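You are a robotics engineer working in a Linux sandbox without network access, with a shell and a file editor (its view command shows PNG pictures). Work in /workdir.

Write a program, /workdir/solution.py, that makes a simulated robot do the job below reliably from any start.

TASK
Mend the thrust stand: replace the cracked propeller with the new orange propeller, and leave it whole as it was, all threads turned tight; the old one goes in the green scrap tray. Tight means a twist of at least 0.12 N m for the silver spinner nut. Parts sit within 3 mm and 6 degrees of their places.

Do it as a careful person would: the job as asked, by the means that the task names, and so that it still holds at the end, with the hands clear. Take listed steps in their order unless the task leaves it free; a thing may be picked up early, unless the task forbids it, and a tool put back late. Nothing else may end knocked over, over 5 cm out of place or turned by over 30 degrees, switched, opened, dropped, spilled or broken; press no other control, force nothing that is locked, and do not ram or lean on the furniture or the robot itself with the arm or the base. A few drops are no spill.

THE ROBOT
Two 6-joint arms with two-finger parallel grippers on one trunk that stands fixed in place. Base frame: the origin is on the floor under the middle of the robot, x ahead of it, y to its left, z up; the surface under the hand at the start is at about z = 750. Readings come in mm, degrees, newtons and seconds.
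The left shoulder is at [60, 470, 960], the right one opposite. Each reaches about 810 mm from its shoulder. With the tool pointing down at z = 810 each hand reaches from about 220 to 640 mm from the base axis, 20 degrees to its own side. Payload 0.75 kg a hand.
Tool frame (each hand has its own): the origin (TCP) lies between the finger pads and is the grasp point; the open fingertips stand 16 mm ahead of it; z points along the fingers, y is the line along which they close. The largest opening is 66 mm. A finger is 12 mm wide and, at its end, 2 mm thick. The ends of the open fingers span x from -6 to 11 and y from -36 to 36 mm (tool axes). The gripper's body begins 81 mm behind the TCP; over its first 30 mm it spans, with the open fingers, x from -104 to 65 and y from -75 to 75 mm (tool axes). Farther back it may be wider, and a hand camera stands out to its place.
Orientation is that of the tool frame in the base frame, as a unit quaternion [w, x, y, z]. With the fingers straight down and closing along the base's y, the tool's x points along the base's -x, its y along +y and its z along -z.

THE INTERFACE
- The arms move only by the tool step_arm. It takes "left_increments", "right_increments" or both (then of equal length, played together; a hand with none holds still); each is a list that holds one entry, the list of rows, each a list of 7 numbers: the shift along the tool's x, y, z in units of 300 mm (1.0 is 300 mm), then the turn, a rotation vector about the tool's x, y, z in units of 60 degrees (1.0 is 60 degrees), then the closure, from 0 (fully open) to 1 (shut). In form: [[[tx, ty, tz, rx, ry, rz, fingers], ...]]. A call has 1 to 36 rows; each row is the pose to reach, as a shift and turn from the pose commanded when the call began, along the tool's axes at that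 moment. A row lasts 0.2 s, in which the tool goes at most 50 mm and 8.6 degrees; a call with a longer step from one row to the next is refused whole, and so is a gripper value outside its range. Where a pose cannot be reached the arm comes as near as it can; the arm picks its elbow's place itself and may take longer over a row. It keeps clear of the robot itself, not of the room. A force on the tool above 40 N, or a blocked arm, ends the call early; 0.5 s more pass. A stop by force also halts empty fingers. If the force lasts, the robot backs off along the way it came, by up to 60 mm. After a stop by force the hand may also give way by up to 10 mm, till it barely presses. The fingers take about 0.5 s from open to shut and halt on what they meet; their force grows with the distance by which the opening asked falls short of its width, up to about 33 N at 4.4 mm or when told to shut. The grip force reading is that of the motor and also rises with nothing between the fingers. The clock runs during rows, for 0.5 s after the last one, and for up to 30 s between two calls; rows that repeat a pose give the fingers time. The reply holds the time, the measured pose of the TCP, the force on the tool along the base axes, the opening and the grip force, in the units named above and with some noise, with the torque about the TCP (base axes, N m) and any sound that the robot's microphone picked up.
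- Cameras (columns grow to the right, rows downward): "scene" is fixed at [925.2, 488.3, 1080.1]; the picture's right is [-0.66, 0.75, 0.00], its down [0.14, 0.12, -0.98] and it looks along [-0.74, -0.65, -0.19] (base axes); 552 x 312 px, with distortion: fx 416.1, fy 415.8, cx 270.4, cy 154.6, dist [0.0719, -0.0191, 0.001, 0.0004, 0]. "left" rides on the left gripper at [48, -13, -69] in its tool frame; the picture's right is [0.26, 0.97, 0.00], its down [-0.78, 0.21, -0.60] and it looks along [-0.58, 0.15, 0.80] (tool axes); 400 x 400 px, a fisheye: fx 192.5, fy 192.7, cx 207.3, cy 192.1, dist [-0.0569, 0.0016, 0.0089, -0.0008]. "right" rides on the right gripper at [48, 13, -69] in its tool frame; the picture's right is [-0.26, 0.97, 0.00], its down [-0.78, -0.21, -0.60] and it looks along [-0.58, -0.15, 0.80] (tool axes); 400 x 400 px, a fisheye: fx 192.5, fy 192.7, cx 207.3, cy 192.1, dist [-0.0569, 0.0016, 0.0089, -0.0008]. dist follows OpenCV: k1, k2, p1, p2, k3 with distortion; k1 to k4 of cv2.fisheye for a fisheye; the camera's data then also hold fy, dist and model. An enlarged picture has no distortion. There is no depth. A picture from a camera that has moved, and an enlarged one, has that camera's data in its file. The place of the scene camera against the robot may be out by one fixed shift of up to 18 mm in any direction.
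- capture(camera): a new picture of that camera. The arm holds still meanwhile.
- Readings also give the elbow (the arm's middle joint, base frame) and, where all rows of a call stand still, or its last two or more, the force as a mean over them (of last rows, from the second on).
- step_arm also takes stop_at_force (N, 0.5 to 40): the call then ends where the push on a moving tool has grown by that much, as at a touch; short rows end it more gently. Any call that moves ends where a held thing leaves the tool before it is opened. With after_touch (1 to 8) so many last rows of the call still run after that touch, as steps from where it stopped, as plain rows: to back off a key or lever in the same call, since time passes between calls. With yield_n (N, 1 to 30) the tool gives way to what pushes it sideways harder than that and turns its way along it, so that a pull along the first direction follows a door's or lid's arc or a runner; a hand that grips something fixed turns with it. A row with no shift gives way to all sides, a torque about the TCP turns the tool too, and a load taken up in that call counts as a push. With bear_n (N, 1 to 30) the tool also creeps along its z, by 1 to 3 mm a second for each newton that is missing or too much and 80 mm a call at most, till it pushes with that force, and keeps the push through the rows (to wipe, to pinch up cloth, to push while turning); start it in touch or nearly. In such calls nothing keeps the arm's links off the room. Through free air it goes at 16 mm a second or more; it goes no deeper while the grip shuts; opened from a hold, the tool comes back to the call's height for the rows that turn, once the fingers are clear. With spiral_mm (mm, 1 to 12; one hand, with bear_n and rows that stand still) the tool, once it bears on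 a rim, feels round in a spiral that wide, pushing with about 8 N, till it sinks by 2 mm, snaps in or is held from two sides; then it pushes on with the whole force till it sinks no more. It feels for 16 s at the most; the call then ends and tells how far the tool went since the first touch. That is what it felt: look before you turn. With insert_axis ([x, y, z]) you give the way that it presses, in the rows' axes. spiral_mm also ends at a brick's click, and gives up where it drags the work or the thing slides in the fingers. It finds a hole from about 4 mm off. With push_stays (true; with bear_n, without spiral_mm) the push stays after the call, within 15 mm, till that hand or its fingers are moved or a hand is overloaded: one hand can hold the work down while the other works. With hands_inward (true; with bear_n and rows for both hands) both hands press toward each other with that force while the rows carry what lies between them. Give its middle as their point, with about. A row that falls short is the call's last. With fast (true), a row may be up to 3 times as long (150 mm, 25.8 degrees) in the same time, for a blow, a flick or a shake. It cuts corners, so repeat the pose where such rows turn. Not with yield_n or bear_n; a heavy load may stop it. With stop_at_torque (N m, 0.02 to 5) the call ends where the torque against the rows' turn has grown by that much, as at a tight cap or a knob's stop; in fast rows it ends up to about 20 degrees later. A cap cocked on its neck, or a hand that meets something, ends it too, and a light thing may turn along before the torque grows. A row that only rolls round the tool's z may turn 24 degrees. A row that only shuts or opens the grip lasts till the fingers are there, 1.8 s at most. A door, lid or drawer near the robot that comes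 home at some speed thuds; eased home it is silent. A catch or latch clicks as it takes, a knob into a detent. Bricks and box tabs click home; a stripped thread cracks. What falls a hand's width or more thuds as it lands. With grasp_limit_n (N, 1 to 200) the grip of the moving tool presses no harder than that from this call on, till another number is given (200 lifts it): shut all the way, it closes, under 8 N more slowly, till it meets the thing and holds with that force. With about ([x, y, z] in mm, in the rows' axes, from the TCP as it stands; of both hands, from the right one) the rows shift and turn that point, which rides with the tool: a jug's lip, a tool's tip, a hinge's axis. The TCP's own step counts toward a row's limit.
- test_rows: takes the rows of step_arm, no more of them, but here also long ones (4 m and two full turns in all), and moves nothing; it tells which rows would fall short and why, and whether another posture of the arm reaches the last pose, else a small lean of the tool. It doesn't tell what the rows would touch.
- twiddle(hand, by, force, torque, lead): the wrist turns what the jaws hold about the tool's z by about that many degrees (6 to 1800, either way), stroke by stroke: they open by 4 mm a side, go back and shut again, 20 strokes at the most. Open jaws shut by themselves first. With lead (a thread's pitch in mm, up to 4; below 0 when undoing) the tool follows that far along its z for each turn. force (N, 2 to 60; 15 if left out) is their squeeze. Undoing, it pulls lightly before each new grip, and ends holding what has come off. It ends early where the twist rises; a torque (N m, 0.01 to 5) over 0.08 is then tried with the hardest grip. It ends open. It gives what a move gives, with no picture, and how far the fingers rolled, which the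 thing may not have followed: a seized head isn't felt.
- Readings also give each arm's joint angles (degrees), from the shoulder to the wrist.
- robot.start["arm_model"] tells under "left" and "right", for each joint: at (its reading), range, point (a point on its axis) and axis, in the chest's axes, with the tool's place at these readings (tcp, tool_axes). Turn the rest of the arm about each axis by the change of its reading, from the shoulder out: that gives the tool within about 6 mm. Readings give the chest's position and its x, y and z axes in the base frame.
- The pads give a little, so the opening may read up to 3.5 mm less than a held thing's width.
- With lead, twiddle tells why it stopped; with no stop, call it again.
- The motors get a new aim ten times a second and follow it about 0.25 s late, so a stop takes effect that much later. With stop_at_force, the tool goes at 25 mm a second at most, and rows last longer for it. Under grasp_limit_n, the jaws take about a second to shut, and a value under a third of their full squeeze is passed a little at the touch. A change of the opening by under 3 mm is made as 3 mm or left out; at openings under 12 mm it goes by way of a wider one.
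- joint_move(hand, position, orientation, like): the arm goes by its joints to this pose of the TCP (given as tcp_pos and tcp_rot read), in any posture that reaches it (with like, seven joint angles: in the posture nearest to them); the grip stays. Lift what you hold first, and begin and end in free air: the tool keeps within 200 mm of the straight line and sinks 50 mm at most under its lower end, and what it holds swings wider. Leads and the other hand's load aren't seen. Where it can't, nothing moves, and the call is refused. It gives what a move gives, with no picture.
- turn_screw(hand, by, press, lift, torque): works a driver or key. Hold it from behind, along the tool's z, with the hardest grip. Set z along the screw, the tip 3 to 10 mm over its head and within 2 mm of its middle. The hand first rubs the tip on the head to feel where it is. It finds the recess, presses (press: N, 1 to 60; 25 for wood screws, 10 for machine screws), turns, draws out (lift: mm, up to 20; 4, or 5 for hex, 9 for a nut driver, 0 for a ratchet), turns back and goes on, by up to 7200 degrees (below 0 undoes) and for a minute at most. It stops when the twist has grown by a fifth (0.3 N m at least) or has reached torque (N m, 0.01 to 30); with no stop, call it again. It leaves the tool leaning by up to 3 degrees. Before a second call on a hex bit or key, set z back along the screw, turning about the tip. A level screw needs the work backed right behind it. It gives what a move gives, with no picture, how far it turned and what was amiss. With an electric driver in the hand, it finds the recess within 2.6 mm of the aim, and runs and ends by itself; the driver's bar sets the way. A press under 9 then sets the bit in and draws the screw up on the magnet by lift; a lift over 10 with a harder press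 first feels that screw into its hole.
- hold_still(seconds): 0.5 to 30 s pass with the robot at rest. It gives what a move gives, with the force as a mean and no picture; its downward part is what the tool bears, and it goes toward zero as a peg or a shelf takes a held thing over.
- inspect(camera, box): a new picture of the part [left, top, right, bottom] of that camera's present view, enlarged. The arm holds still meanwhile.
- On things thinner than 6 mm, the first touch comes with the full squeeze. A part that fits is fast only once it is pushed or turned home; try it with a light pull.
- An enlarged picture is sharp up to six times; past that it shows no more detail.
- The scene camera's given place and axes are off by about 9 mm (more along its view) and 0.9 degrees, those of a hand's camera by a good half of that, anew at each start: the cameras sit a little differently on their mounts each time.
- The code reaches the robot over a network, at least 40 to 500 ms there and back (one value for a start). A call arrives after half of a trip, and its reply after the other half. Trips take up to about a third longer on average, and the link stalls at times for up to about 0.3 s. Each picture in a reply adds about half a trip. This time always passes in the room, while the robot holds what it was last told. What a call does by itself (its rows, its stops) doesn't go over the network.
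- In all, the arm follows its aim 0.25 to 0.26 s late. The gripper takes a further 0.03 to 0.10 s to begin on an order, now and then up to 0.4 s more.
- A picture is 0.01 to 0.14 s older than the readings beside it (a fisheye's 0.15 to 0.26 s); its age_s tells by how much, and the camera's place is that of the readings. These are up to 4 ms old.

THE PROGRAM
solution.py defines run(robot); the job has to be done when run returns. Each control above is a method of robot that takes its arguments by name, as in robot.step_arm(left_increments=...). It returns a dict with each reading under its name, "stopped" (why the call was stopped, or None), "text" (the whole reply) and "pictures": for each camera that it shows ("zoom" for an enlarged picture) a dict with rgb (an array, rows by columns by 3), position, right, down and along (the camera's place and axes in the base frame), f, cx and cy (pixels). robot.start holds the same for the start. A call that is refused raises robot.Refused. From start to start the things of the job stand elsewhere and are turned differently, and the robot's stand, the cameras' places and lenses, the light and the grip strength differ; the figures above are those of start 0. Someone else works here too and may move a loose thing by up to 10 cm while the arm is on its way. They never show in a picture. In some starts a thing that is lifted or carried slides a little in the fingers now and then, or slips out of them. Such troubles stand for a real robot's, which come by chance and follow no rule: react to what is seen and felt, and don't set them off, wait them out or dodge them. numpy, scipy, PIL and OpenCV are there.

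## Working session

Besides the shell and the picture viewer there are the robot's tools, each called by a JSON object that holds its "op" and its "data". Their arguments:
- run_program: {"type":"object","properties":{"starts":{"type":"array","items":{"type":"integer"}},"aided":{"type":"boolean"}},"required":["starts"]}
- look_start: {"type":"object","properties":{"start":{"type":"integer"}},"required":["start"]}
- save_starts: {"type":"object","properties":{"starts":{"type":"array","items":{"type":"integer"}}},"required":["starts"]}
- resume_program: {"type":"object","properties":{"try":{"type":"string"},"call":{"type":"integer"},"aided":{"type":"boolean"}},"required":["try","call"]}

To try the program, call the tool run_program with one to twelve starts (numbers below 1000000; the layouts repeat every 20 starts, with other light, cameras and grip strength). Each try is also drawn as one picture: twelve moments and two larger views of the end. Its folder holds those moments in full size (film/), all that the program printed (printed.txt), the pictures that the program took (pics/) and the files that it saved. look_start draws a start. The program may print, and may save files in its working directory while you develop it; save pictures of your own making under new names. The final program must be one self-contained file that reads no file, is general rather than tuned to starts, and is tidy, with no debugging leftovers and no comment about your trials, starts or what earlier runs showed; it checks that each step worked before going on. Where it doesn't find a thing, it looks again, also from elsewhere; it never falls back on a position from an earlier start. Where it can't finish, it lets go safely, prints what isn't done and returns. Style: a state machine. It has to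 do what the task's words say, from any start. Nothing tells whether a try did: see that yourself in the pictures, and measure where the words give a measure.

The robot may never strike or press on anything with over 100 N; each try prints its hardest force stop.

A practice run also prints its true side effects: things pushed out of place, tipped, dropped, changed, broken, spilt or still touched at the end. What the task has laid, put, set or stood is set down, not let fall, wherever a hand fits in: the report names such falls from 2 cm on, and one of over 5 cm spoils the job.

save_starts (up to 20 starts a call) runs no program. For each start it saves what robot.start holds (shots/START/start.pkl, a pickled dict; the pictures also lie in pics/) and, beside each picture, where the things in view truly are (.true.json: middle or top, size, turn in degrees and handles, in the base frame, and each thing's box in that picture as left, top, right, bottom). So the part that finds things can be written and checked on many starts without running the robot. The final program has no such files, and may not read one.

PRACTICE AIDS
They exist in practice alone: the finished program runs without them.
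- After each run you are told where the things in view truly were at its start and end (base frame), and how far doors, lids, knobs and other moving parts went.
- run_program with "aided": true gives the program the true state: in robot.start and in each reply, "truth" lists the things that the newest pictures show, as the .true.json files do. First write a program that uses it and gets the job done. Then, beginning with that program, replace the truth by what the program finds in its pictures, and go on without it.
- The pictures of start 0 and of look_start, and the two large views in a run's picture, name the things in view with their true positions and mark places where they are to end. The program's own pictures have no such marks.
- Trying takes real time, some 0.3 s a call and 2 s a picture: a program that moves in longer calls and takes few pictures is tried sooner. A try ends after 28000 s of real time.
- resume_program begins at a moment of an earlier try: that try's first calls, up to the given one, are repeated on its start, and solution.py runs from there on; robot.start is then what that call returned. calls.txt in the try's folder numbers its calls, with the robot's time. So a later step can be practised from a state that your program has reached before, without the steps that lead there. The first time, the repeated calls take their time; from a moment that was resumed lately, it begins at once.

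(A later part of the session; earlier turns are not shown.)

{"op": "run_program", "data": {"starts": [210,211,212,213,214,215,216,217,218,219]}}

```text
start 210: the program ran to its end; ended at 817 s after 545 calls; force stops 0; side effects: none; picture: runs/041_start210/film.png
truly, at the start (base frame, mm): new orange propeller middle [404.0, 230.0, 772.0], turned 19.0 degrees; blue thrust washer middle [325.0, 80.0, 848.0], turned -90.0 degrees; silver spinner nut middle [325.0, 80.0, 867.0], turned -90.0 degrees; cracked propeller middle [325.0, 80.0, 839.0], turned -90.0 degrees; green scrap tray top [323.0, -115.0, 754.0], turned -60.0 degrees; green scrap tray middle [323.0, -115.0, 761.0], turned -60.0 degrees; red propeller nut middle [586.0, -129.0, 947.0], turned -90.0 degrees; motor bell middle [586.0, -129.0, 925.0], turned to 0.0 degrees (shut 0.0, open 360.0); thrust stand middle [325.0, 80.0, 806.0], turned -90.0 degrees; propeller peg middle [404.0, 230.0, 763.0], turned -71.0 degrees; roll stick middle [295.0, 452.0, 816.0], turned to -0.0 degrees (shut -25.0, open 25.0); long-nose pliers middle [595.0, -155.0, 759.0], turned -85.0 degrees; pliers handle middle [612.0, -139.0, 759.0], turned to -0.0 degrees (shut 0.0, open 35.0); blue spudger middle [652.0, -93.0, 757.0], turned -106.0 degrees; transmitter power button middle [295.0, 500.0, 792.0], slid to -0.0 (shut 0.0, open 2.0); radio transmitter middle [317.0, 500.0, 771.0], turned -90.0 degrees
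truly, at the end (base frame, mm): new orange propeller middle [325.0, 80.0, 839.0], turned -90.0 degrees; blue thrust washer middle [325.0, 80.0, 848.0], turned -90.0 degrees; silver spinner nut middle [325.0, 80.0, 867.0], turned 157.0 degrees; cracked propeller middle [322.0, -109.0, 758.0], turned -150.0 degrees; green scrap tray top [323.0, -115.0, 754.0], turned -60.0 degrees; radio transmitter middle [317.0, 500.0, 771.0], turned -90.0 degrees; propeller peg middle [403.0, 231.0, 763.0], turned -71.0 degrees; red propeller nut middle [586.0, -470.0, 947.0], turned -90.0 degrees; motor bell middle [586.0, -470.0, 925.0], turned to 0.0 degrees (shut 0.0, open 360.0); green scrap tray middle [323.0, -115.0, 761.0], turned -60.0 degrees; spare radio receiver middle [570.0, -444.0, 763.0], turned -63.0 degrees; thrust stand middle [325.0, 80.0, 806.0], turned -90.0 degrees; five-wire signal lead middle [557.0, -506.0, 757.0], turned -90.0 degrees; bench scale middle [550.0, 570.0, 761.0], turned -90.0 degrees; red propeller nut middle [586.0, -129.0, 947.0], turned -90.0 degrees; scale pan middle [574.0, 570.0, 778.0], slid to 0.1 (shut -1.0, open 4.0)
truly, parts that move: motor bell turns from 0 (shut) to 360 (open) degrees: 0 at the start, 0 to 0 on the way, 0 at the end; roll stick turns from -25 (shut) to 25 (open) degrees: -0 at the start, -0 to -0 on the way, -0 at the end; pliers handle turns from 0 (shut) to 35 (open) degrees: -0 at the start, -0 to -0 on the way, -0 at the end; transmitter power button slides from 0 (shut) to 2 (open) mm: -0 at the start, -0 to -0 on the way, -0 at the end; throttle stick turns from -25 (shut) to 25 (open) degrees: -25 at the start, -25 to -25 on the way, -25 at the end; motor bell turns from 0 (shut) to 360 (open) degrees: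 0 at the start, 0 to 0 on the way, 0 at the end; motor bell turns from 0 (shut) to 360 (open) degrees: 0 at the start, 0 to 0 on the way, 0 at the end; scale pan slides from -1 (shut) to 4 (open) mm: 0.1 at the start, 0.1 to 0.1 on the way, 0.1 at the end

start 211: the program ran to its end; ended at 761 s after 537 calls; force stops 0; side effects: none; picture: runs/041_start211/film.png
truly, at the start (base frame, mm): new orange propeller middle [321.0, 109.0, 772.0], turned 5.0 degrees; blue thrust washer middle [375.0, -20.0, 848.0], turned -90.0 degrees; silver spinner nut middle [375.0, -20.0, 867.0], turned -90.0 degrees; cracked propeller middle [375.0, -20.0, 839.0], turned -90.0 degrees; green scrap tray top [439.0, -200.0, 754.0], turned -97.0 degrees; propeller peg middle [321.0, 109.0, 763.0], turned -85.0 degrees; roll stick middle [345.0, 352.0, 816.0], turned to -0.0 degrees (shut -25.0, open 25.0); thrust stand middle [375.0, -20.0, 806.0], turned -90.0 degrees; red propeller nut middle [636.0, -230.0, 947.0], turned -90.0 degrees; green scrap tray middle [439.0, -200.0, 761.0], turned -97.0 degrees; motor bell middle [636.0, -230.0, 925.0], turned to 0.0 degrees (shut 0.0, open 360.0); transmitter power button middle [345.0, 400.0, 792.0], slid to -0.0 (shut 0.0, open 2.0); radio transmitter middle [368.0, 400.0, 771.0], turned -90.0 degrees; throttle stick middle [333.0, 448.0, 813.0], turned to -25.0 degrees (shut -25.0, open 25.0); arming switch middle [400.0, 468.0, 806.0], turned to -25.0 degrees (shut -25.0, open 25.0); long-nose pliers middle [645.0, -255.0, 759.0], turned -85.0 degrees
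truly, at the end (base frame, mm): new orange propeller middle [376.0, -21.0, 839.0], turned -91.0 degrees; blue thrust washer middle [376.0, -21.0, 848.0], turned -76.0 degrees; silver spinner nut middle [375.0, -21.0, 867.0], turned 164.0 degrees; cracked propeller middle [440.0, -199.0, 758.0], turned 174.0 degrees; green scrap tray top [439.0, -200.0, 754.0], turned -97.0 degrees; green scrap tray middle [439.0, -200.0, 761.0], turned -97.0 degrees; propeller peg middle [320.0, 111.0, 763.0], turned -85.0 degrees; red propeller nut middle [636.0, -230.0, 947.0], turned -90.0 degrees; motor bell middle [636.0, -230.0, 925.0], turned to 0.0 degrees (shut 0.0, open 360.0); red propeller nut middle [636.0, -570.0, 947.0], turned -90.0 degrees; motor bell middle [636.0, -570.0, 925.0], turned to 0.0 degrees (shut 0.0, open 360.0); spare radio receiver middle [620.0, -544.0, 763.0], turned -63.0 degrees; long-nose pliers middle [645.0, -255.0, 759.0], turned -85.0 degrees; thrust stand middle [375.0, -21.0, 806.0], turned -91.0 degrees; pliers handle middle [662.0, -239.0, 759.0], turned to -0.0 degrees (shut 0.0, open 35.0); five-wire signal lead middle [607.0, -606.0, 757.0], turned -90.0 degrees
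truly, parts that move: roll stick turns from -25 (shut) to 25 (open) degrees: -0 at the start, -0 to -0 on the way, -0 at the end; motor bell turns from 0 (shut) to 360 (open) degrees: 0 at the start, 0 to 0 on the way, 0 at the end; transmitter power button slides from 0 (shut) to 2 (open) mm: -0 at the start, -0 to -0 on the way, -0 at the end; throttle stick turns from -25 (shut) to 25 (open) degrees: -25 at the start, -25 to -25 on the way, -25 at the end; arming switch turns from -25 (shut) to 25 (open) degrees: -25 at the start, -25 to -25 on the way, -25 at the end; motor bell turns from 0 (shut) to 360 (open) degrees: 0 at the start, 0 to 0 on the way, 0 at the end; motor bell turns from 0 (shut) to 360 (open) degrees: 0 at the start, 0 to 0 on the way, 0 at the end; scale pan slides from -1 (shut) to 4 (open) mm: 0.1 at the start, 0.1 to 0.1 on the way, 0.1 at the end

start 212: the program ran to its end; ended at 895 s after 539 calls; force stops 0; side effects: none; picture: runs/041_start212/film.png
truly, at the start (base frame, mm): new orange propeller middle [379.0, 113.0, 772.0], turned -13.0 degrees; blue thrust washer middle [425.0, -70.0, 848.0], turned -90.0 degrees; silver spinner nut middle [425.0, -70.0, 867.0], turned -90.0 degrees; cracked propeller middle [425.0, -70.0, 839.0], turned -90.0 degrees; green scrap tray top [384.0, -209.0, 754.0], turned -90.0 degrees; green scrap tray middle [384.0, -209.0, 761.0], turned -90.0 degrees; propeller peg middle [379.0, 113.0, 763.0], turned -103.0 degrees; thrust stand middle [425.0, -70.0, 806.0], turned -90.0 degrees; roll stick middle [395.0, 302.0, 816.0], turned to -0.0 degrees (shut -25.0, open 25.0); red propeller nut middle [686.0, -279.0, 947.0], turned -90.0 degrees; motor bell middle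 [686.0, -279.0, 925.0], turned to 0.0 degrees (shut 0.0, open 360.0); transmitter power button middle [395.0, 350.0, 792.0], slid to -0.0 (shut 0.0, open 2.0); radio transmitter middle [417.0, 350.0, 771.0], turned -90.0 degrees; throttle stick middle [383.0, 398.0, 813.0], turned to -25.0 degrees (shut -25.0, open 25.0); long-nose pliers middle [695.0, -305.0, 759.0], turned -85.0 degrees; arming switch middle [450.0, 419.0, 806.0], turned to -25.0 degrees (shut -25.0, open 25.0)
truly, at the end (base frame, mm): new orange propeller middle [425.0, -70.0, 839.0], turned -91.0 degrees; blue thrust washer middle [425.0, -71.0, 848.0], turned -91.0 degrees; silver spinner nut middle [425.0, -70.0, 867.0], turned 156.0 degrees; cracked propeller middle [381.0, -209.0, 758.0], turned -179.0 degrees; green scrap tray top [384.0, -208.0, 754.0], turned -90.0 degrees; throttle stick middle [383.0, 398.0, 813.0], turned to -25.0 degrees (shut -25.0, open 25.0); roll stick middle [395.0, 302.0, 816.0], turned to -0.0 degrees (shut -25.0, open 25.0); transmitter power button middle [395.0, 350.0, 792.0], slid to -0.0 (shut 0.0, open 2.0); radio transmitter middle [417.0, 350.0, 771.0], turned -90.0 degrees; arming switch middle [450.0, 419.0, 806.0], turned to -25.0 degrees (shut -25.0, open 25.0); green scrap tray middle [384.0, -208.0, 761.0], turned -90.0 degrees; propeller peg middle [379.0, 112.0, 763.0], turned -103.0 degrees; thrust stand middle [425.0, -70.0, 806.0], turned -90.0 degrees; red propeller nut middle [686.0, -279.0, 947.0], turned -90.0 degrees; motor bell middle [686.0, -279.0, 925.0], turned to 0.0 degrees (shut 0.0, open 360.0); bench scale middle [650.0, 420.0, 761.0], turned -90.0 degrees
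truly, parts that move: roll stick turns from -25 (shut) to 25 (open) degrees: -0 at the start, -0 to -0 on the way, -0 at the end; motor bell turns from 0 (shut) to 360 (open) degrees: 0 at the start, 0 to 0 on the way, 0 at the end; transmitter power button slides from 0 (shut) to 2 (open) mm: -0 at the start, -0 to -0 on the way, -0 at the end; throttle stick turns from -25 (shut) to 25 (open) degrees: -25 at the start, -25 to -25 on the way, -25 at the end; arming switch turns from -25 (shut) to 25 (open) degrees: -25 at the start, -25 to -25 on the way, -25 at the end; pliers handle turns from 0 (shut) to 35 (open) degrees: -0 at the start, -0 to -0 on the way, -0 at the end; tare button slides from 0 (shut) to 2 (open) mm: -0 at the start, -0 to -0 on the way, -0 at the end; scale pan slides from -1 (shut) to 4 (open) mm: 0.1 at the start, 0.1 to 0.1 on the way, 0.1 at the end

start 213: the program ran to its end; ended at 1020 s after 568 calls; force stops 0; side effects: none; picture: runs/041_start213/film.png
truly, at the start (base frame, mm): new orange propeller middle [494.0, 318.0, 772.0], turned 20.0 degrees; blue thrust washer middle [425.0, 130.0, 848.0], turned -90.0 degrees; silver spinner nut middle [425.0, 130.0, 867.0], turned -90.0 degrees; cracked propeller middle [425.0, 130.0, 839.0], turned -90.0 degrees; green scrap tray top [472.0, -34.0, 754.0], turned -102.0 degrees; green scrap tray middle [472.0, -34.0, 761.0], turned -102.0 degrees; thrust stand middle [425.0, 130.0, 806.0], turned -90.0 degrees; propeller peg middle [494.0, 318.0, 763.0], turned -70.0 degrees; roll stick middle [395.0, 502.0, 816.0], turned to -0.0 degrees (shut -25.0, open 25.0); red propeller nut middle [686.0, -80.0, 947.0], turned -90.0 degrees; motor bell middle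 [686.0, -80.0, 925.0], turned to 0.0 degrees (shut 0.0, open 360.0); transmitter power button middle [395.0, 550.0, 792.0], slid to -0.0 (shut 0.0, open 2.0); radio transmitter middle [418.0, 550.0, 771.0], turned -90.0 degrees; throttle stick middle [383.0, 598.0, 813.0], turned to -25.0 degrees (shut -25.0, open 25.0); long-nose pliers middle [695.0, -105.0, 759.0], turned -85.0 degrees; arming switch middle [450.0, 618.0, 806.0], turned to -25.0 degrees (shut -25.0, open 25.0)
truly, at the end (base frame, mm): new orange propeller middle [423.0, 129.0, 839.0], turned -92.0 degrees; blue thrust washer middle [423.0, 129.0, 848.0], turned -47.0 degrees; silver spinner nut middle [423.0, 129.0, 867.0], turned 156.0 degrees; cracked propeller middle [485.0, -43.0, 758.0], turned -12.0 degrees; green scrap tray top [473.0, -36.0, 754.0], turned -102.0 degrees; roll stick middle [395.0, 502.0, 816.0], turned to -0.0 degrees (shut -25.0, open 25.0); radio transmitter middle [418.0, 550.0, 771.0], turned -90.0 degrees; propeller peg middle [494.0, 318.0, 763.0], turned -70.0 degrees; thrust stand middle [423.0, 129.0, 806.0], turned -92.0 degrees; red propeller nut middle [686.0, -420.0, 947.0], turned -90.0 degrees; motor bell middle [686.0, -420.0, 925.0], turned to 0.0 degrees (shut 0.0, open 360.0); five-wire signal lead middle [657.0, -456.0, 757.0], turned -90.0 degrees; spare radio receiver middle [670.0, -394.0, 763.0], turned -63.0 degrees; green scrap tray middle [473.0, -36.0, 761.0], turned -102.0 degrees
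truly, parts that move: roll stick turns from -25 (shut) to 25 (open) degrees: -0 at the start, -0 to -0 on the way, -0 at the end; motor bell turns from 0 (shut) to 360 (open) degrees: 0 at the start, 0 to 0 on the way, 0 at the end; transmitter power button slides from 0 (shut) to 2 (open) mm: -0 at the start, -0 to -0 on the way, -0 at the end; throttle stick turns from -25 (shut) to 25 (open) degrees: -25 at the start, -25 to -25 on the way, -25 at the end; arming switch turns from -25 (shut) to 25 (open) degrees: -25 at the start, -25 to -25 on the way, -25 at the end; pliers handle turns from 0 (shut) to 35 (open) degrees: -0 at the start, -0 to -0 on the way, -0 at the end; motor bell turns from 0 (shut) to 360 (open) degrees: 0 at the start, 0 to 0 on the way, 0 at the end; motor bell turns from 0 (shut) to 360 (open) degrees: 0 at the start, 0 to 0 on the way, 0 at the end
scrap: the cracked propeller does not come down on the tray

start 214: the program ran to its end; ended at 839 s after 590 calls; force stops 0; side effects: none; picture: runs/041_start214/film.png
truly, at the start (base frame, mm): new orange propeller middle [313.0, 168.0, 772.0], turned -33.0 degrees; blue thrust washer middle [325.0, 30.0, 848.0], turned -90.0 degrees; silver spinner nut middle [325.0, 30.0, 867.0], turned -90.0 degrees; cracked propeller middle [325.0, 30.0, 839.0], turned -90.0 degrees; green scrap tray top [310.0, -142.0, 754.0], turned -80.0 degrees; propeller peg middle [313.0, 168.0, 763.0], turned -123.0 degrees; thrust stand middle [325.0, 30.0, 806.0], turned -90.0 degrees; roll stick middle [295.0, 402.0, 816.0], turned to -0.0 degrees (shut -25.0, open 25.0); green scrap tray middle [310.0, -142.0, 761.0], turned -80.0 degrees; red propeller nut middle [586.0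, -179.0, 947.0], turned -90.0 degrees; motor bell middle [586.0, -179.0, 925.0], turned to 0.0 degrees (shut 0.0, open 360.0); transmitter power button middle [295.0, 450.0, 792.0], slid to -0.0 (shut 0.0, open 2.0); radio transmitter middle [317.0, 450.0, 771.0], turned -90.0 degrees; throttle stick middle [283.0, 498.0, 813.0], turned to -25.0 degrees (shut -25.0, open 25.0); arming switch middle [350.0, 519.0, 806.0], turned to -25.0 degrees (shut -25.0, open 25.0); tare button middle [482.0, 475.0, 772.0], slid to -0.0 (shut 0.0, open 2.0)
truly, at the end (base frame, mm): new orange propeller middle [325.0, 29.0, 839.0], turned -98.0 degrees; blue thrust washer middle [325.0, 30.0, 848.0], turned -82.0 degrees; silver spinner nut middle [325.0, 30.0, 867.0], turned 142.0 degrees; cracked propeller middle [306.0, -141.0, 758.0], turned -165.0 degrees; green scrap tray top [310.0, -142.0, 754.0], turned -80.0 degrees; roll stick middle [295.0, 402.0, 816.0], turned to -0.0 degrees (shut -25.0, open 25.0); throttle stick middle [283.0, 498.0, 813.0], turned to -25.0 degrees (shut -25.0, open 25.0); radio transmitter middle [317.0, 450.0, 771.0], turned -90.0 degrees; arming switch middle [350.0, 519.0, 806.0], turned to -25.0 degrees (shut -25.0, open 25.0); propeller peg middle [312.0, 166.0, 763.0], turned -123.0 degrees; green scrap tray middle [310.0, -142.0, 761.0], turned -80.0 degrees; red propeller nut middle [586.0, -520.0, 947.0], turned -90.0 degrees; motor bell middle [586.0, -520.0, 925.0], turned to 0.0 degrees (shut 0.0, open 360.0); red propeller nut middle [586.0, -179.0, 947.0], turned -90.0 degrees; motor bell middle [586.0, -179.0, 925.0], turned to 0.0 degrees (shut 0.0, open 360.0); bench scale middle [550.0, 520.0, 761.0], turned -90.0 degrees
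truly, parts that move: roll stick turns from -25 (shut) to 25 (open) degrees: -0 at the start, -0 to -0 on the way, -0 at the end; motor bell turns from 0 (shut) to 360 (open) degrees: 0 at the start, 0 to 0 on the way, 0 at the end; transmitter power button slides from 0 (shut) to 2 (open) mm: -0 at the start, -0 to -0 on the way, -0 at the end; throttle stick turns from -25 (shut) to 25 (open) degrees: -25 at the start, -25 to -25 on the way, -25 at the end; arming switch turns from -25 (shut) to 25 (open) degrees: -25 at the start, -25 to -25 on the way, -25 at the end; tare button slides from 0 (shut) to 2 (open) mm: -0 at the start, -0 to -0 on the way, -0 at the end; pliers handle turns from 0 (shut) to 35 (open) degrees: -0 at the start, -0 to -0 on the way, -0 at the end; motor bell turns from 0 (shut) to 360 (open) degrees: 0 at the start, 0 to 0 on the way, 0 at the end

start 215: the program ran to its end; ended at 802 s after 551 calls; force stops 0; side effects: none; picture: runs/041_start215/film.png
truly, at the start (base frame, mm): new orange propeller middle [294.0, 290.0, 772.0], turned 39.0 degrees; blue thrust washer middle [375.0, 130.0, 848.0], turned -90.0 degrees; silver spinner nut middle [375.0, 130.0, 867.0], turned -90.0 degrees; cracked propeller middle [375.0, 130.0, 839.0], turned -90.0 degrees; green scrap tray top [421.0, -65.0, 754.0], turned -57.0 degrees; green scrap tray middle [421.0, -65.0, 761.0], turned -57.0 degrees; thrust stand middle [375.0, 130.0, 806.0], turned -90.0 degrees; red propeller nut middle [636.0, -80.0, 947.0], turned -90.0 degrees; motor bell middle [636.0, -80.0, 925.0], turned to 0.0 degrees (shut 0.0, open 360.0); roll stick middle [345.0, 502.0, 816.0], turned to -0.0 degrees (shut -25.0, open 25.0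); propeller peg middle [294.0, 290.0, 763.0], turned -51.0 degrees; long-nose pliers middle [645.0, -105.0, 759.0], turned -85.0 degrees; transmitter power button middle [345.0, 550.0, 792.0], slid to -0.0 (shut 0.0, open 2.0); pliers handle middle [662.0, -89.0, 759.0], turned to -0.0 degrees (shut 0.0, open 35.0); throttle stick middle [333.0, 598.0, 813.0], turned to -25.0 degrees (shut -25.0, open 25.0); radio transmitter middle [368.0, 550.0, 771.0], turned -90.0 degrees
truly, at the end (base frame, mm): new orange propeller middle [375.0, 130.0, 839.0], turned -90.0 degrees; blue thrust washer middle [374.0, 130.0, 848.0], turned -113.0 degrees; silver spinner nut middle [375.0, 130.0, 867.0], turned 158.0 degrees; cracked propeller middle [428.0, -66.0, 758.0], turned -148.0 degrees; green scrap tray top [423.0, -63.0, 754.0], turned -57.0 degrees; roll stick middle [345.0, 502.0, 816.0], turned to -0.0 degrees (shut -25.0, open 25.0); propeller peg middle [296.0, 290.0, 763.0], turned -51.0 degrees; transmitter power button middle [345.0, 550.0, 792.0], slid to -0.0 (shut 0.0, open 2.0); radio transmitter middle [368.0, 550.0, 771.0], turned -90.0 degrees; throttle stick middle [333.0, 598.0, 813.0], turned to -25.0 degrees (shut -25.0, open 25.0); arming switch middle [400.0, 618.0, 806.0], turned to -25.0 degrees (shut -25.0, open 25.0); thrust stand middle [375.0, 130.0, 806.0], turned -90.0 degrees; red propeller nut middle [636.0, -420.0, 947.0], turned -90.0 degrees; motor bell middle [636.0, -420.0, 925.0], turned to 0.0 degrees (shut 0.0, open 360.0); five-wire signal lead middle [607.0, -456.0, 757.0], turned -90.0 degrees; spare radio receiver middle [620.0, -394.0, 763.0], turned -63.0 degrees
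truly, parts that move: motor bell turns from 0 (shut) to 360 (open) degrees: 0 at the start, 0 to 0 on the way, 0 at the end; roll stick turns from -25 (shut) to 25 (open) degrees: -0 at the start, -0 to -0 on the way, -0 at the end; transmitter power button slides from 0 (shut) to 2 (open) mm: -0 at the start, -0 to -0 on the way, -0 at the end; pliers handle turns from 0 (shut) to 35 (open) degrees: -0 at the start, -0 to -0 on the way, -0 at the end; throttle stick turns from -25 (shut) to 25 (open) degrees: -25 at the start, -25 to -25 on the way, -25 at the end; arming switch turns from -25 (shut) to 25 (open) degrees: -25 at the start, -25 to -25 on the way, -25 at the end; tare button slides from 0 (shut) to 2 (open) mm: -0 at the start, -0 to -0 on the way, -0 at the end; scale pan slides from -1 (shut) to 4 (open) mm: 0.1 at the start, 0.1 to 0.1 on the way, 0.1 at the end
fit_washer: the thrust washer is not where it was

start 216: the program ran to its end; ended at 771 s after 521 calls; force stops 0; side effects: none; picture: runs/041_start216/film.png
truly, at the start (base frame, mm): new orange propeller middle [408.0, 94.0, 772.0], turned -11.0 degrees; blue thrust washer middle [375.0, -70.0, 848.0], turned -90.0 degrees; silver spinner nut middle [375.0, -70.0, 867.0], turned -90.0 degrees; cracked propeller middle [375.0, -70.0, 839.0], turned -90.0 degrees; green scrap tray top [391.0, -278.0, 754.0], turned -115.0 degrees; propeller peg middle [408.0, 94.0, 763.0], turned -101.0 degrees; roll stick middle [345.0, 302.0, 816.0], turned to -0.0 degrees (shut -25.0, open 25.0); thrust stand middle [375.0, -70.0, 806.0], turned -90.0 degrees; transmitter power button middle [345.0, 350.0, 792.0], slid to -0.0 (shut 0.0, open 2.0); radio transmitter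 middle [368.0, 350.0, 771.0], turned -90.0 degrees; throttle stick middle [333.0, 398.0, 813.0], turned to -25.0 degrees (shut -25.0, open 25.0); green scrap tray middle [391.0, -278.0, 761.0], turned -115.0 degrees; red propeller nut middle [636.0, -280.0, 947.0], turned -90.0 degrees; arming switch middle [400.0, 418.0, 806.0], turned to -25.0 degrees (shut -25.0, open 25.0); motor bell middle [636.0, -280.0, 925.0], turned to 0.0 degrees (shut 0.0, open 360.0); voltage checker middle [710.0, 51.0, 756.0], turned -10.0 degrees
truly, at the end (base frame, mm): new orange propeller middle [375.0, -70.0, 839.0], turned -90.0 degrees; blue thrust washer middle [375.0, -70.0, 848.0], turned -67.0 degrees; silver spinner nut middle [375.0, -70.0, 867.0], turned 144.0 degrees; cracked propeller middle [394.0, -279.0, 758.0], turned 156.0 degrees; green scrap tray top [391.0, -278.0, 754.0], turned -115.0 degrees; roll stick middle [345.0, 302.0, 816.0], turned to -0.0 degrees (shut -25.0, open 25.0); radio transmitter middle [368.0, 350.0, 771.0], turned -90.0 degrees; green scrap tray middle [391.0, -278.0, 761.0], turned -115.0 degrees; red propeller nut middle [636.0, -280.0, 947.0], turned -90.0 degrees; motor bell middle [636.0, -280.0, 925.0], turned to 0.0 degrees (shut 0.0, open 360.0); propeller peg middle [407.0, 97.0, 763.0], turned -100.0 degrees; thrust stand middle [375.0, -70.0, 806.0], turned -90.0 degrees; long-nose pliers middle [645.0, -305.0, 759.0], turned -85.0 degrees; red propeller nut middle [636.0, -620.0, 947.0], turned -90.0 degrees; motor bell middle [636.0, -620.0, 925.0], turned to 0.0 degrees (shut 0.0, open 360.0); spare radio receiver middle [620.0, -594.0, 763.0], turned -63.0 degrees
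truly, parts that move: roll stick turns from -25 (shut) to 25 (open) degrees: -0 at the start, -0 to -0 on the way, -0 at the end; transmitter power button slides from 0 (shut) to 2 (open) mm: -0 at the start, -0 to -0 on the way, -0 at the end; throttle stick turns from -25 (shut) to 25 (open) degrees: -25 at the start, -25 to -25 on the way, -25 at the end; arming switch turns from -25 (shut) to 25 (open) degrees: -25 at the start, -25 to -25 on the way, -25 at the end; motor bell turns from 0 (shut) to 360 (open) degrees: 0 at the start, 0 to 0 on the way, 0 at the end; motor bell turns from 0 (shut) to 360 (open) degrees: 0 at the start, 0 to 0 on the way, 0 at the end; motor bell turns from 0 (shut) to 360 (open) degrees: 0 at the start, 0 to 0 on the way, 0 at the end; tare button slides from 0 (shut) to 2 (open) mm: -0 at the start, -0 to -0 on the way, -0 at the end

start 217: the program ran to its end; ended at 903 s after 509 calls; force stops 0; side effects: none; picture: runs/041_start217/film.png
truly, at the start (base frame, mm): new orange propeller middle [459.0, 231.0, 772.0], turned 4.0 degrees; blue thrust washer middle [375.0, 80.0, 848.0], turned -90.0 degrees; silver spinner nut middle [375.0, 80.0, 867.0], turned -90.0 degrees; cracked propeller middle [375.0, 80.0, 839.0], turned -90.0 degrees; green scrap tray top [449.0, -116.0, 754.0], turned -116.0 degrees; thrust stand middle [375.0, 80.0, 806.0], turned -90.0 degrees; propeller peg middle [459.0, 231.0, 763.0], turned -86.0 degrees; green scrap tray middle [449.0, -116.0, 761.0], turned -116.0 degrees; roll stick middle [345.0, 452.0, 816.0], turned to -0.0 degrees (shut -25.0, open 25.0); red propeller nut middle [636.0, -130.0, 947.0], turned -90.0 degrees; motor bell middle [636.0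, -130.0, 925.0], turned to 0.0 degrees (shut 0.0, open 360.0); transmitter power button middle [345.0, 500.0, 792.0], slid to -0.0 (shut 0.0, open 2.0); radio transmitter middle [368.0, 500.0, 771.0], turned -90.0 degrees; throttle stick middle [333.0, 548.0, 813.0], turned to -25.0 degrees (shut -25.0, open 25.0)
truly, at the end (base frame, mm): new orange propeller middle [375.0, 80.0, 839.0], turned -90.0 degrees; blue thrust washer middle [375.0, 80.0, 848.0], turned -39.0 degrees; silver spinner nut middle [375.0, 80.0, 867.0], turned 127.0 degrees; cracked propeller middle [454.0, -112.0, 758.0], turned 156.0 degrees; green scrap tray top [452.0, -109.0, 754.0], turned -116.0 degrees; roll stick middle [345.0, 452.0, 816.0], turned to -0.0 degrees (shut -25.0, open 25.0); radio transmitter middle [368.0, 500.0, 771.0], turned -90.0 degrees; propeller peg middle [459.0, 231.0, 763.0], turned -86.0 degrees; red propeller nut middle [636.0, -470.0, 947.0], turned -90.0 degrees; motor bell middle [636.0, -470.0, 925.0], turned to 0.0 degrees (shut 0.0, open 360.0); thrust stand middle [375.0, 80.0, 806.0], turned -90.0 degrees; green scrap tray middle [452.0, -109.0, 761.0], turned -116.0 degrees; spare radio receiver middle [620.0, -444.0, 763.0], turned -63.0 degrees; red propeller nut middle [636.0, -130.0, 947.0], turned -90.0 degrees; motor bell middle [636.0, -130.0, 925.0], turned to 0.0 degrees (shut 0.0, open 360.0)
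truly, parts that move: roll stick turns from -25 (shut) to 25 (open) degrees: -0 at the start, -0 to -0 on the way, -0 at the end; motor bell turns from 0 (shut) to 360 (open) degrees: 0 at the start, 0 to 0 on the way, 0 at the end; transmitter power button slides from 0 (shut) to 2 (open) mm: -0 at the start, -0 to -0 on the way, -0 at the end; throttle stick turns from -25 (shut) to 25 (open) degrees: -25 at the start, -25 to -25 on the way, -25 at the end; tare button slides from 0 (shut) to 2 (open) mm: -0 at the start, -0 to -0 on the way, -0 at the end; scale power button slides from 0 (shut) to 2 (open) mm: -0 at the start, -0 to -0 on the way, -0 at the end; pliers handle turns from 0 (shut) to 35 (open) degrees: -0 at the start, -0 to -0 on the way, -0 at the end; motor bell turns from 0 (shut) to 360 (open) degrees: 0 at the start, 0 to 0 on the way, 0 at the end

start 218: the program ran to its end; ended at 763 s after 523 calls; force stops 0; side effects: none; picture: runs/041_start218/film.png
truly, at the start (base frame, mm): new orange propeller middle [351.0, 261.0, 772.0], turned 26.0 degrees; blue thrust washer middle [375.0, 80.0, 848.0], turned -90.0 degrees; silver spinner nut middle [375.0, 80.0, 867.0], turned -90.0 degrees; cracked propeller middle [375.0, 80.0, 839.0], turned -90.0 degrees; green scrap tray top [448.0, -108.0, 754.0], turned -68.0 degrees; green scrap tray middle [448.0, -108.0, 761.0], turned -68.0 degrees; thrust stand middle [375.0, 80.0, 806.0], turned -90.0 degrees; red propeller nut middle [636.0, -129.0, 947.0], turned -90.0 degrees; motor bell middle [636.0, -129.0, 925.0], turned to 0.0 degrees (shut 0.0, open 360.0); propeller peg middle [351.0, 261.0, 763.0], turned -64.0 degrees; long-nose pliers middle [645.0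, -155.0, 759.0], turned -85.0 degrees; pliers handle middle [662.0, -139.0, 759.0], turned to -0.0 degrees (shut 0.0, open 35.0); blue spudger middle [702.0, -93.0, 757.0], turned -106.0 degrees
truly, at the end (base frame, mm): new orange propeller middle [374.0, 80.0, 839.0], turned -91.0 degrees; blue thrust washer middle [374.0, 80.0, 848.0], turned -126.0 degrees; silver spinner nut middle [374.0, 80.0, 867.0], turned 141.0 degrees; cracked propeller middle [452.0, -105.0, 758.0], turned -159.0 degrees; green scrap tray top [448.0, -107.0, 754.0], turned -68.0 degrees; radio transmitter middle [367.0, 500.0, 771.0], turned -90.0 degrees; propeller peg middle [351.0, 261.0, 763.0], turned -64.0 degrees; red propeller nut middle [636.0, -470.0, 947.0], turned -90.0 degrees; motor bell middle [636.0, -470.0, 925.0], turned to 0.0 degrees (shut 0.0, open 360.0); thrust stand middle [374.0, 80.0, 806.0], turned -91.0 degrees; green scrap tray middle [448.0, -107.0, 761.0], turned -68.0 degrees; spare radio receiver middle [620.0, -444.0, 763.0], turned -63.0 degrees; five-wire signal lead middle [607.0, -506.0, 757.0], turned -90.0 degrees; bench scale middle [600.0, 570.0, 761.0], turned -90.0 degrees; red propeller nut middle [636.0, -129.0, 947.0], turned -90.0 degrees; motor bell middle [636.0, -129.0, 925.0], turned to 0.0 degrees (shut 0.0, open 360.0)
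truly, parts that move: motor bell turns from 0 (shut) to 360 (open) degrees: 0 at the start, 0 to 0 on the way, 0 at the end; pliers handle turns from 0 (shut) to 35 (open) degrees: -0 at the start, -0 to -0 on the way, -0 at the end; roll stick turns from -25 (shut) to 25 (open) degrees: -0 at the start, -0 to -0 on the way, -0 at the end; transmitter power button slides from 0 (shut) to 2 (open) mm: -0 at the start, -0 to -0 on the way, -0 at the end; throttle stick turns from -25 (shut) to 25 (open) degrees: -25 at the start, -25 to -25 on the way, -25 at the end; tare button slides from 0 (shut) to 2 (open) mm: -0 at the start, -0 to -0 on the way, -0 at the end; motor bell turns from 0 (shut) to 360 (open) degrees: 0 at the start, 0 to 0 on the way, 0 at the end; motor bell turns from 0 (shut) to 360 (open) degrees: 0 at the start, 0 to 0 on the way, 0 at the end

start 219: the program ran to its end; ended at 856 s after 533 calls; force stops 0; side effects: none; picture: runs/041_start219/film.png
truly, at the start (base frame, mm): new orange propeller middle [391.0, 176.0, 772.0], turned 9.0 degrees; blue thrust washer middle [325.0, 30.0, 848.0], turned -90.0 degrees; silver spinner nut middle [325.0, 30.0, 867.0], turned -90.0 degrees; cracked propeller middle [325.0, 30.0, 839.0], turned -90.0 degrees; green scrap tray top [371.0, -163.0, 754.0], turned -82.0 degrees; propeller peg middle [391.0, 176.0, 763.0], turned -81.0 degrees; green scrap tray middle [371.0, -163.0, 761.0], turned -82.0 degrees; thrust stand middle [325.0, 30.0, 806.0], turned -90.0 degrees; red propeller nut middle [586.0, -179.0, 947.0], turned -90.0 degrees; motor bell middle [586.0, -179.0, 925.0], turned to 0.0 degrees (shut 0.0, open 360.0); roll stick middle [295.0, 402.0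, 816.0], turned to -0.0 degrees (shut -25.0, open 25.0); long-nose pliers middle [595.0, -205.0, 759.0], turned -85.0 degrees; transmitter power button middle [295.0, 450.0, 792.0], slid to -0.0 (shut 0.0, open 2.0); pliers handle middle [612.0, -189.0, 759.0], turned to -0.0 degrees (shut 0.0, open 35.0); radio transmitter middle [317.0, 450.0, 771.0], turned -90.0 degrees; throttle stick middle [283.0, 498.0, 813.0], turned to -25.0 degrees (shut -25.0, open 25.0)
truly, at the end (base frame, mm): new orange propeller middle [325.0, 30.0, 839.0], turned -89.0 degrees; blue thrust washer middle [325.0, 30.0, 848.0], turned -48.0 degrees; silver spinner nut middle [325.0, 30.0, 867.0], turned 96.0 degrees; cracked propeller middle [369.0, -162.0, 758.0], turned -171.0 degrees; green scrap tray top [371.0, -163.0, 754.0], turned -82.0 degrees; roll stick middle [295.0, 402.0, 816.0], turned to -0.0 degrees (shut -25.0, open 25.0); radio transmitter middle [317.0, 450.0, 771.0], turned -90.0 degrees; green scrap tray middle [371.0, -163.0, 761.0], turned -82.0 degrees; propeller peg middle [391.0, 176.0, 763.0], turned -81.0 degrees; red propeller nut middle [586.0, -520.0, 947.0], turned -90.0 degrees; motor bell middle [586.0, -520.0, 925.0], turned to 0.0 degrees (shut 0.0, open 360.0); red propeller nut middle [586.0, -179.0, 947.0], turned -90.0 degrees; motor bell middle [586.0, -179.0, 925.0], turned to 0.0 degrees (shut 0.0, open 360.0); spare radio receiver middle [570.0, -494.0, 763.0], turned -63.0 degrees; five-wire signal lead middle [557.0, -556.0, 757.0], turned -90.0 degrees; long-nose pliers middle [595.0, -205.0, 759.0], turned -85.0 degrees
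truly, parts that move: motor bell turns from 0 (shut) to 360 (open) degrees: 0 at the start, 0 to 0 on the way, 0 at the end; roll stick turns from -25 (shut) to 25 (open) degrees: -0 at the start, -0 to -0 on the way, -0 at the end; transmitter power button slides from 0 (shut) to 2 (open) mm: -0 at the start, -0 to -0 on the way, -0 at the end; pliers handle turns from 0 (shut) to 35 (open) degrees: -0 at the start, -0 to -0 on the way, -0 at the end; throttle stick turns from -25 (shut) to 25 (open) degrees: -25 at the start, -25 to -25 on the way, -25 at the end; arming switch turns from -25 (shut) to 25 (open) degrees: -25 at the start, -25 to -25 on the way, -25 at the end; motor bell turns from 0 (shut) to 360 (open) degrees: 0 at the start, 0 to 0 on the way, 0 at the end; motor bell turns from 0 (shut) to 360 (open) degrees: 0 at the start, 0 to 0 on the way, 0 at the end
fit_nut: the spinner nut is not where it was
```

```bash
cd /workdir && md5sum solution.py tmp/solution_final_036.py && ls src && wc -l src/*.py && ls runs/041_start214 && ls runs/041_start214/pics | head -80 && cat runs/041_start214/printed.txt
```

```text
21116c1de5bd237f7cf0b1d125b9eb85  solution.py
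21116c1de5bd237f7cf0b1d125b9eb85  tmp/solution_final_036.py
a_geom.py
b_view.py
c2_find.py
c_shapes.py
d_arm.py
dev.py
e_bench.py
f_job.py
x0.py
x1.py
x2.py
x3.py
x4.py
x5.py
x6.py
x7.py
x8.py
x9.py
x9b.py
   118 src/a_geom.py
   264 src/b_view.py
   122 src/c2_find.py
   159 src/c_shapes.py
   294 src/d_arm.py
    38 src/dev.py
   325 src/e_bench.py
   718 src/f_job.py
    24 src/x0.py
    27 src/x1.py
    51 src/x2.py
    21 src/x3.py
    19 src/x4.py
    34 src/x5.py
    40 src/x6.py
    18 src/x7.py
    15 src/x8.py
    23 src/x9.py
     1 src/x9b.py
  2311 total
calls.txt
film
film.png
pics
printed.txt
solution.py
000_left.json
000_left.png
000_right.json
000_right.png
000_scene.json
000_scene.png
002_zoom.json
002_zoom.png
004_zoom.json
004_zoom.png
008_right.json
008_right.png
012_left.json
012_left.png
015_left.json
015_left.png
016_left.json
016_left.png
018_left.json
018_left.png
019_left.json
019_left.png
023_right.json
023_right.png
024_right.json
024_right.png
027_right.json
027_right.png
031_left.json
031_left.png
035_right.json
035_right.png
039_left.json
039_left.png
041_left.json
041_left.png
042_left.json
042_left.png
044_left.json
044_left.png
045_left.json
045_left.png
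048_left.json
048_left.png
050_left.json
050_left.png
051_left.json
051_left.png
056_right.json
056_right.png
058_right.json
058_right.png
059_right.json
059_right.png
063_left.json
063_left.png
064_zoom.json
064_zoom.png
065_zoom.json
065_zoom.png
066_left.json
066_left.png
070_right.json
070_right.png
071_zoom.json
071_zoom.png
072_zoom.json
072_zoom.png
076_left.json
076_left.png
077_zoom.json
077_zoom.png
078_zoom.json
078_zoom.png
081_left.json
081_left.png
086_right.json
086_right.png
091_left.json
091_left.png
```

```bash
cd /workdir && cat build.sh final.sh v.sh && grep -n "squared_up\|see_blades\|askew\|along_blades" src/*.py
```

```text
#!/bin/bash
cd /workdir/src; cat a_geom.py b_view.py c_shapes.py c2_find.py d_arm.py e_bench.py f_job.py "$@" dev.py > ../solution.py; cd ..; python3 -c "import solution"
#!/bin/bash
cd /workdir/src; cat a_geom.py b_view.py c_shapes.py c2_find.py d_arm.py e_bench.py f_job.py | grep -v '^\s*note(' > ../tmp/final.py; cd ..; python3 lint.py tmp/final.py; cp tmp/final.py solution.py; python3 -c "import solution"; wc -l solution.py
#!/bin/bash
# brief view of a run's notes
grep -v "    #\|settle\|slide\|T#\|^see_stand\|^match\|^fit_part\|  turn\|^held\|^GOAL" runs/$1/notes.txt | cut -c1-${2:-130}
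src/c2_find.py:106:def along_blades(view, pose):
src/e_bench.py:184:            return level(along_blades(arm.look(), seen), floor)
src/e_bench.py:201:            seen = along_blades(arm.look(), seen)
src/e_bench.py:223:            seen = along_blades(whole, seen)
src/f_job.py:10:def squared_up(yaw):
src/f_job.py:181:    def see_blades(self, part):
src/f_job.py:186:        yaw = heading((inverse(bench.stand) @ along_blades(arm.look(), bench.pose_of(part)))[:3, 0])
src/f_job.py:191:    def askew(self):
src/f_job.py:193:        return abs(wrapped(self.see_blades(self.bench.new) - self.blades_yaw, 180))
src/f_job.py:569:        self.blades_yaw = squared_up(self.see_blades(bench.old))
src/f_job.py:632:        if self.askew() > 3.5:
src/f_job.py:634:            raise Mishap("the new propeller sat askew")
src/f_job.py:671:        if self.askew() > 5:
```

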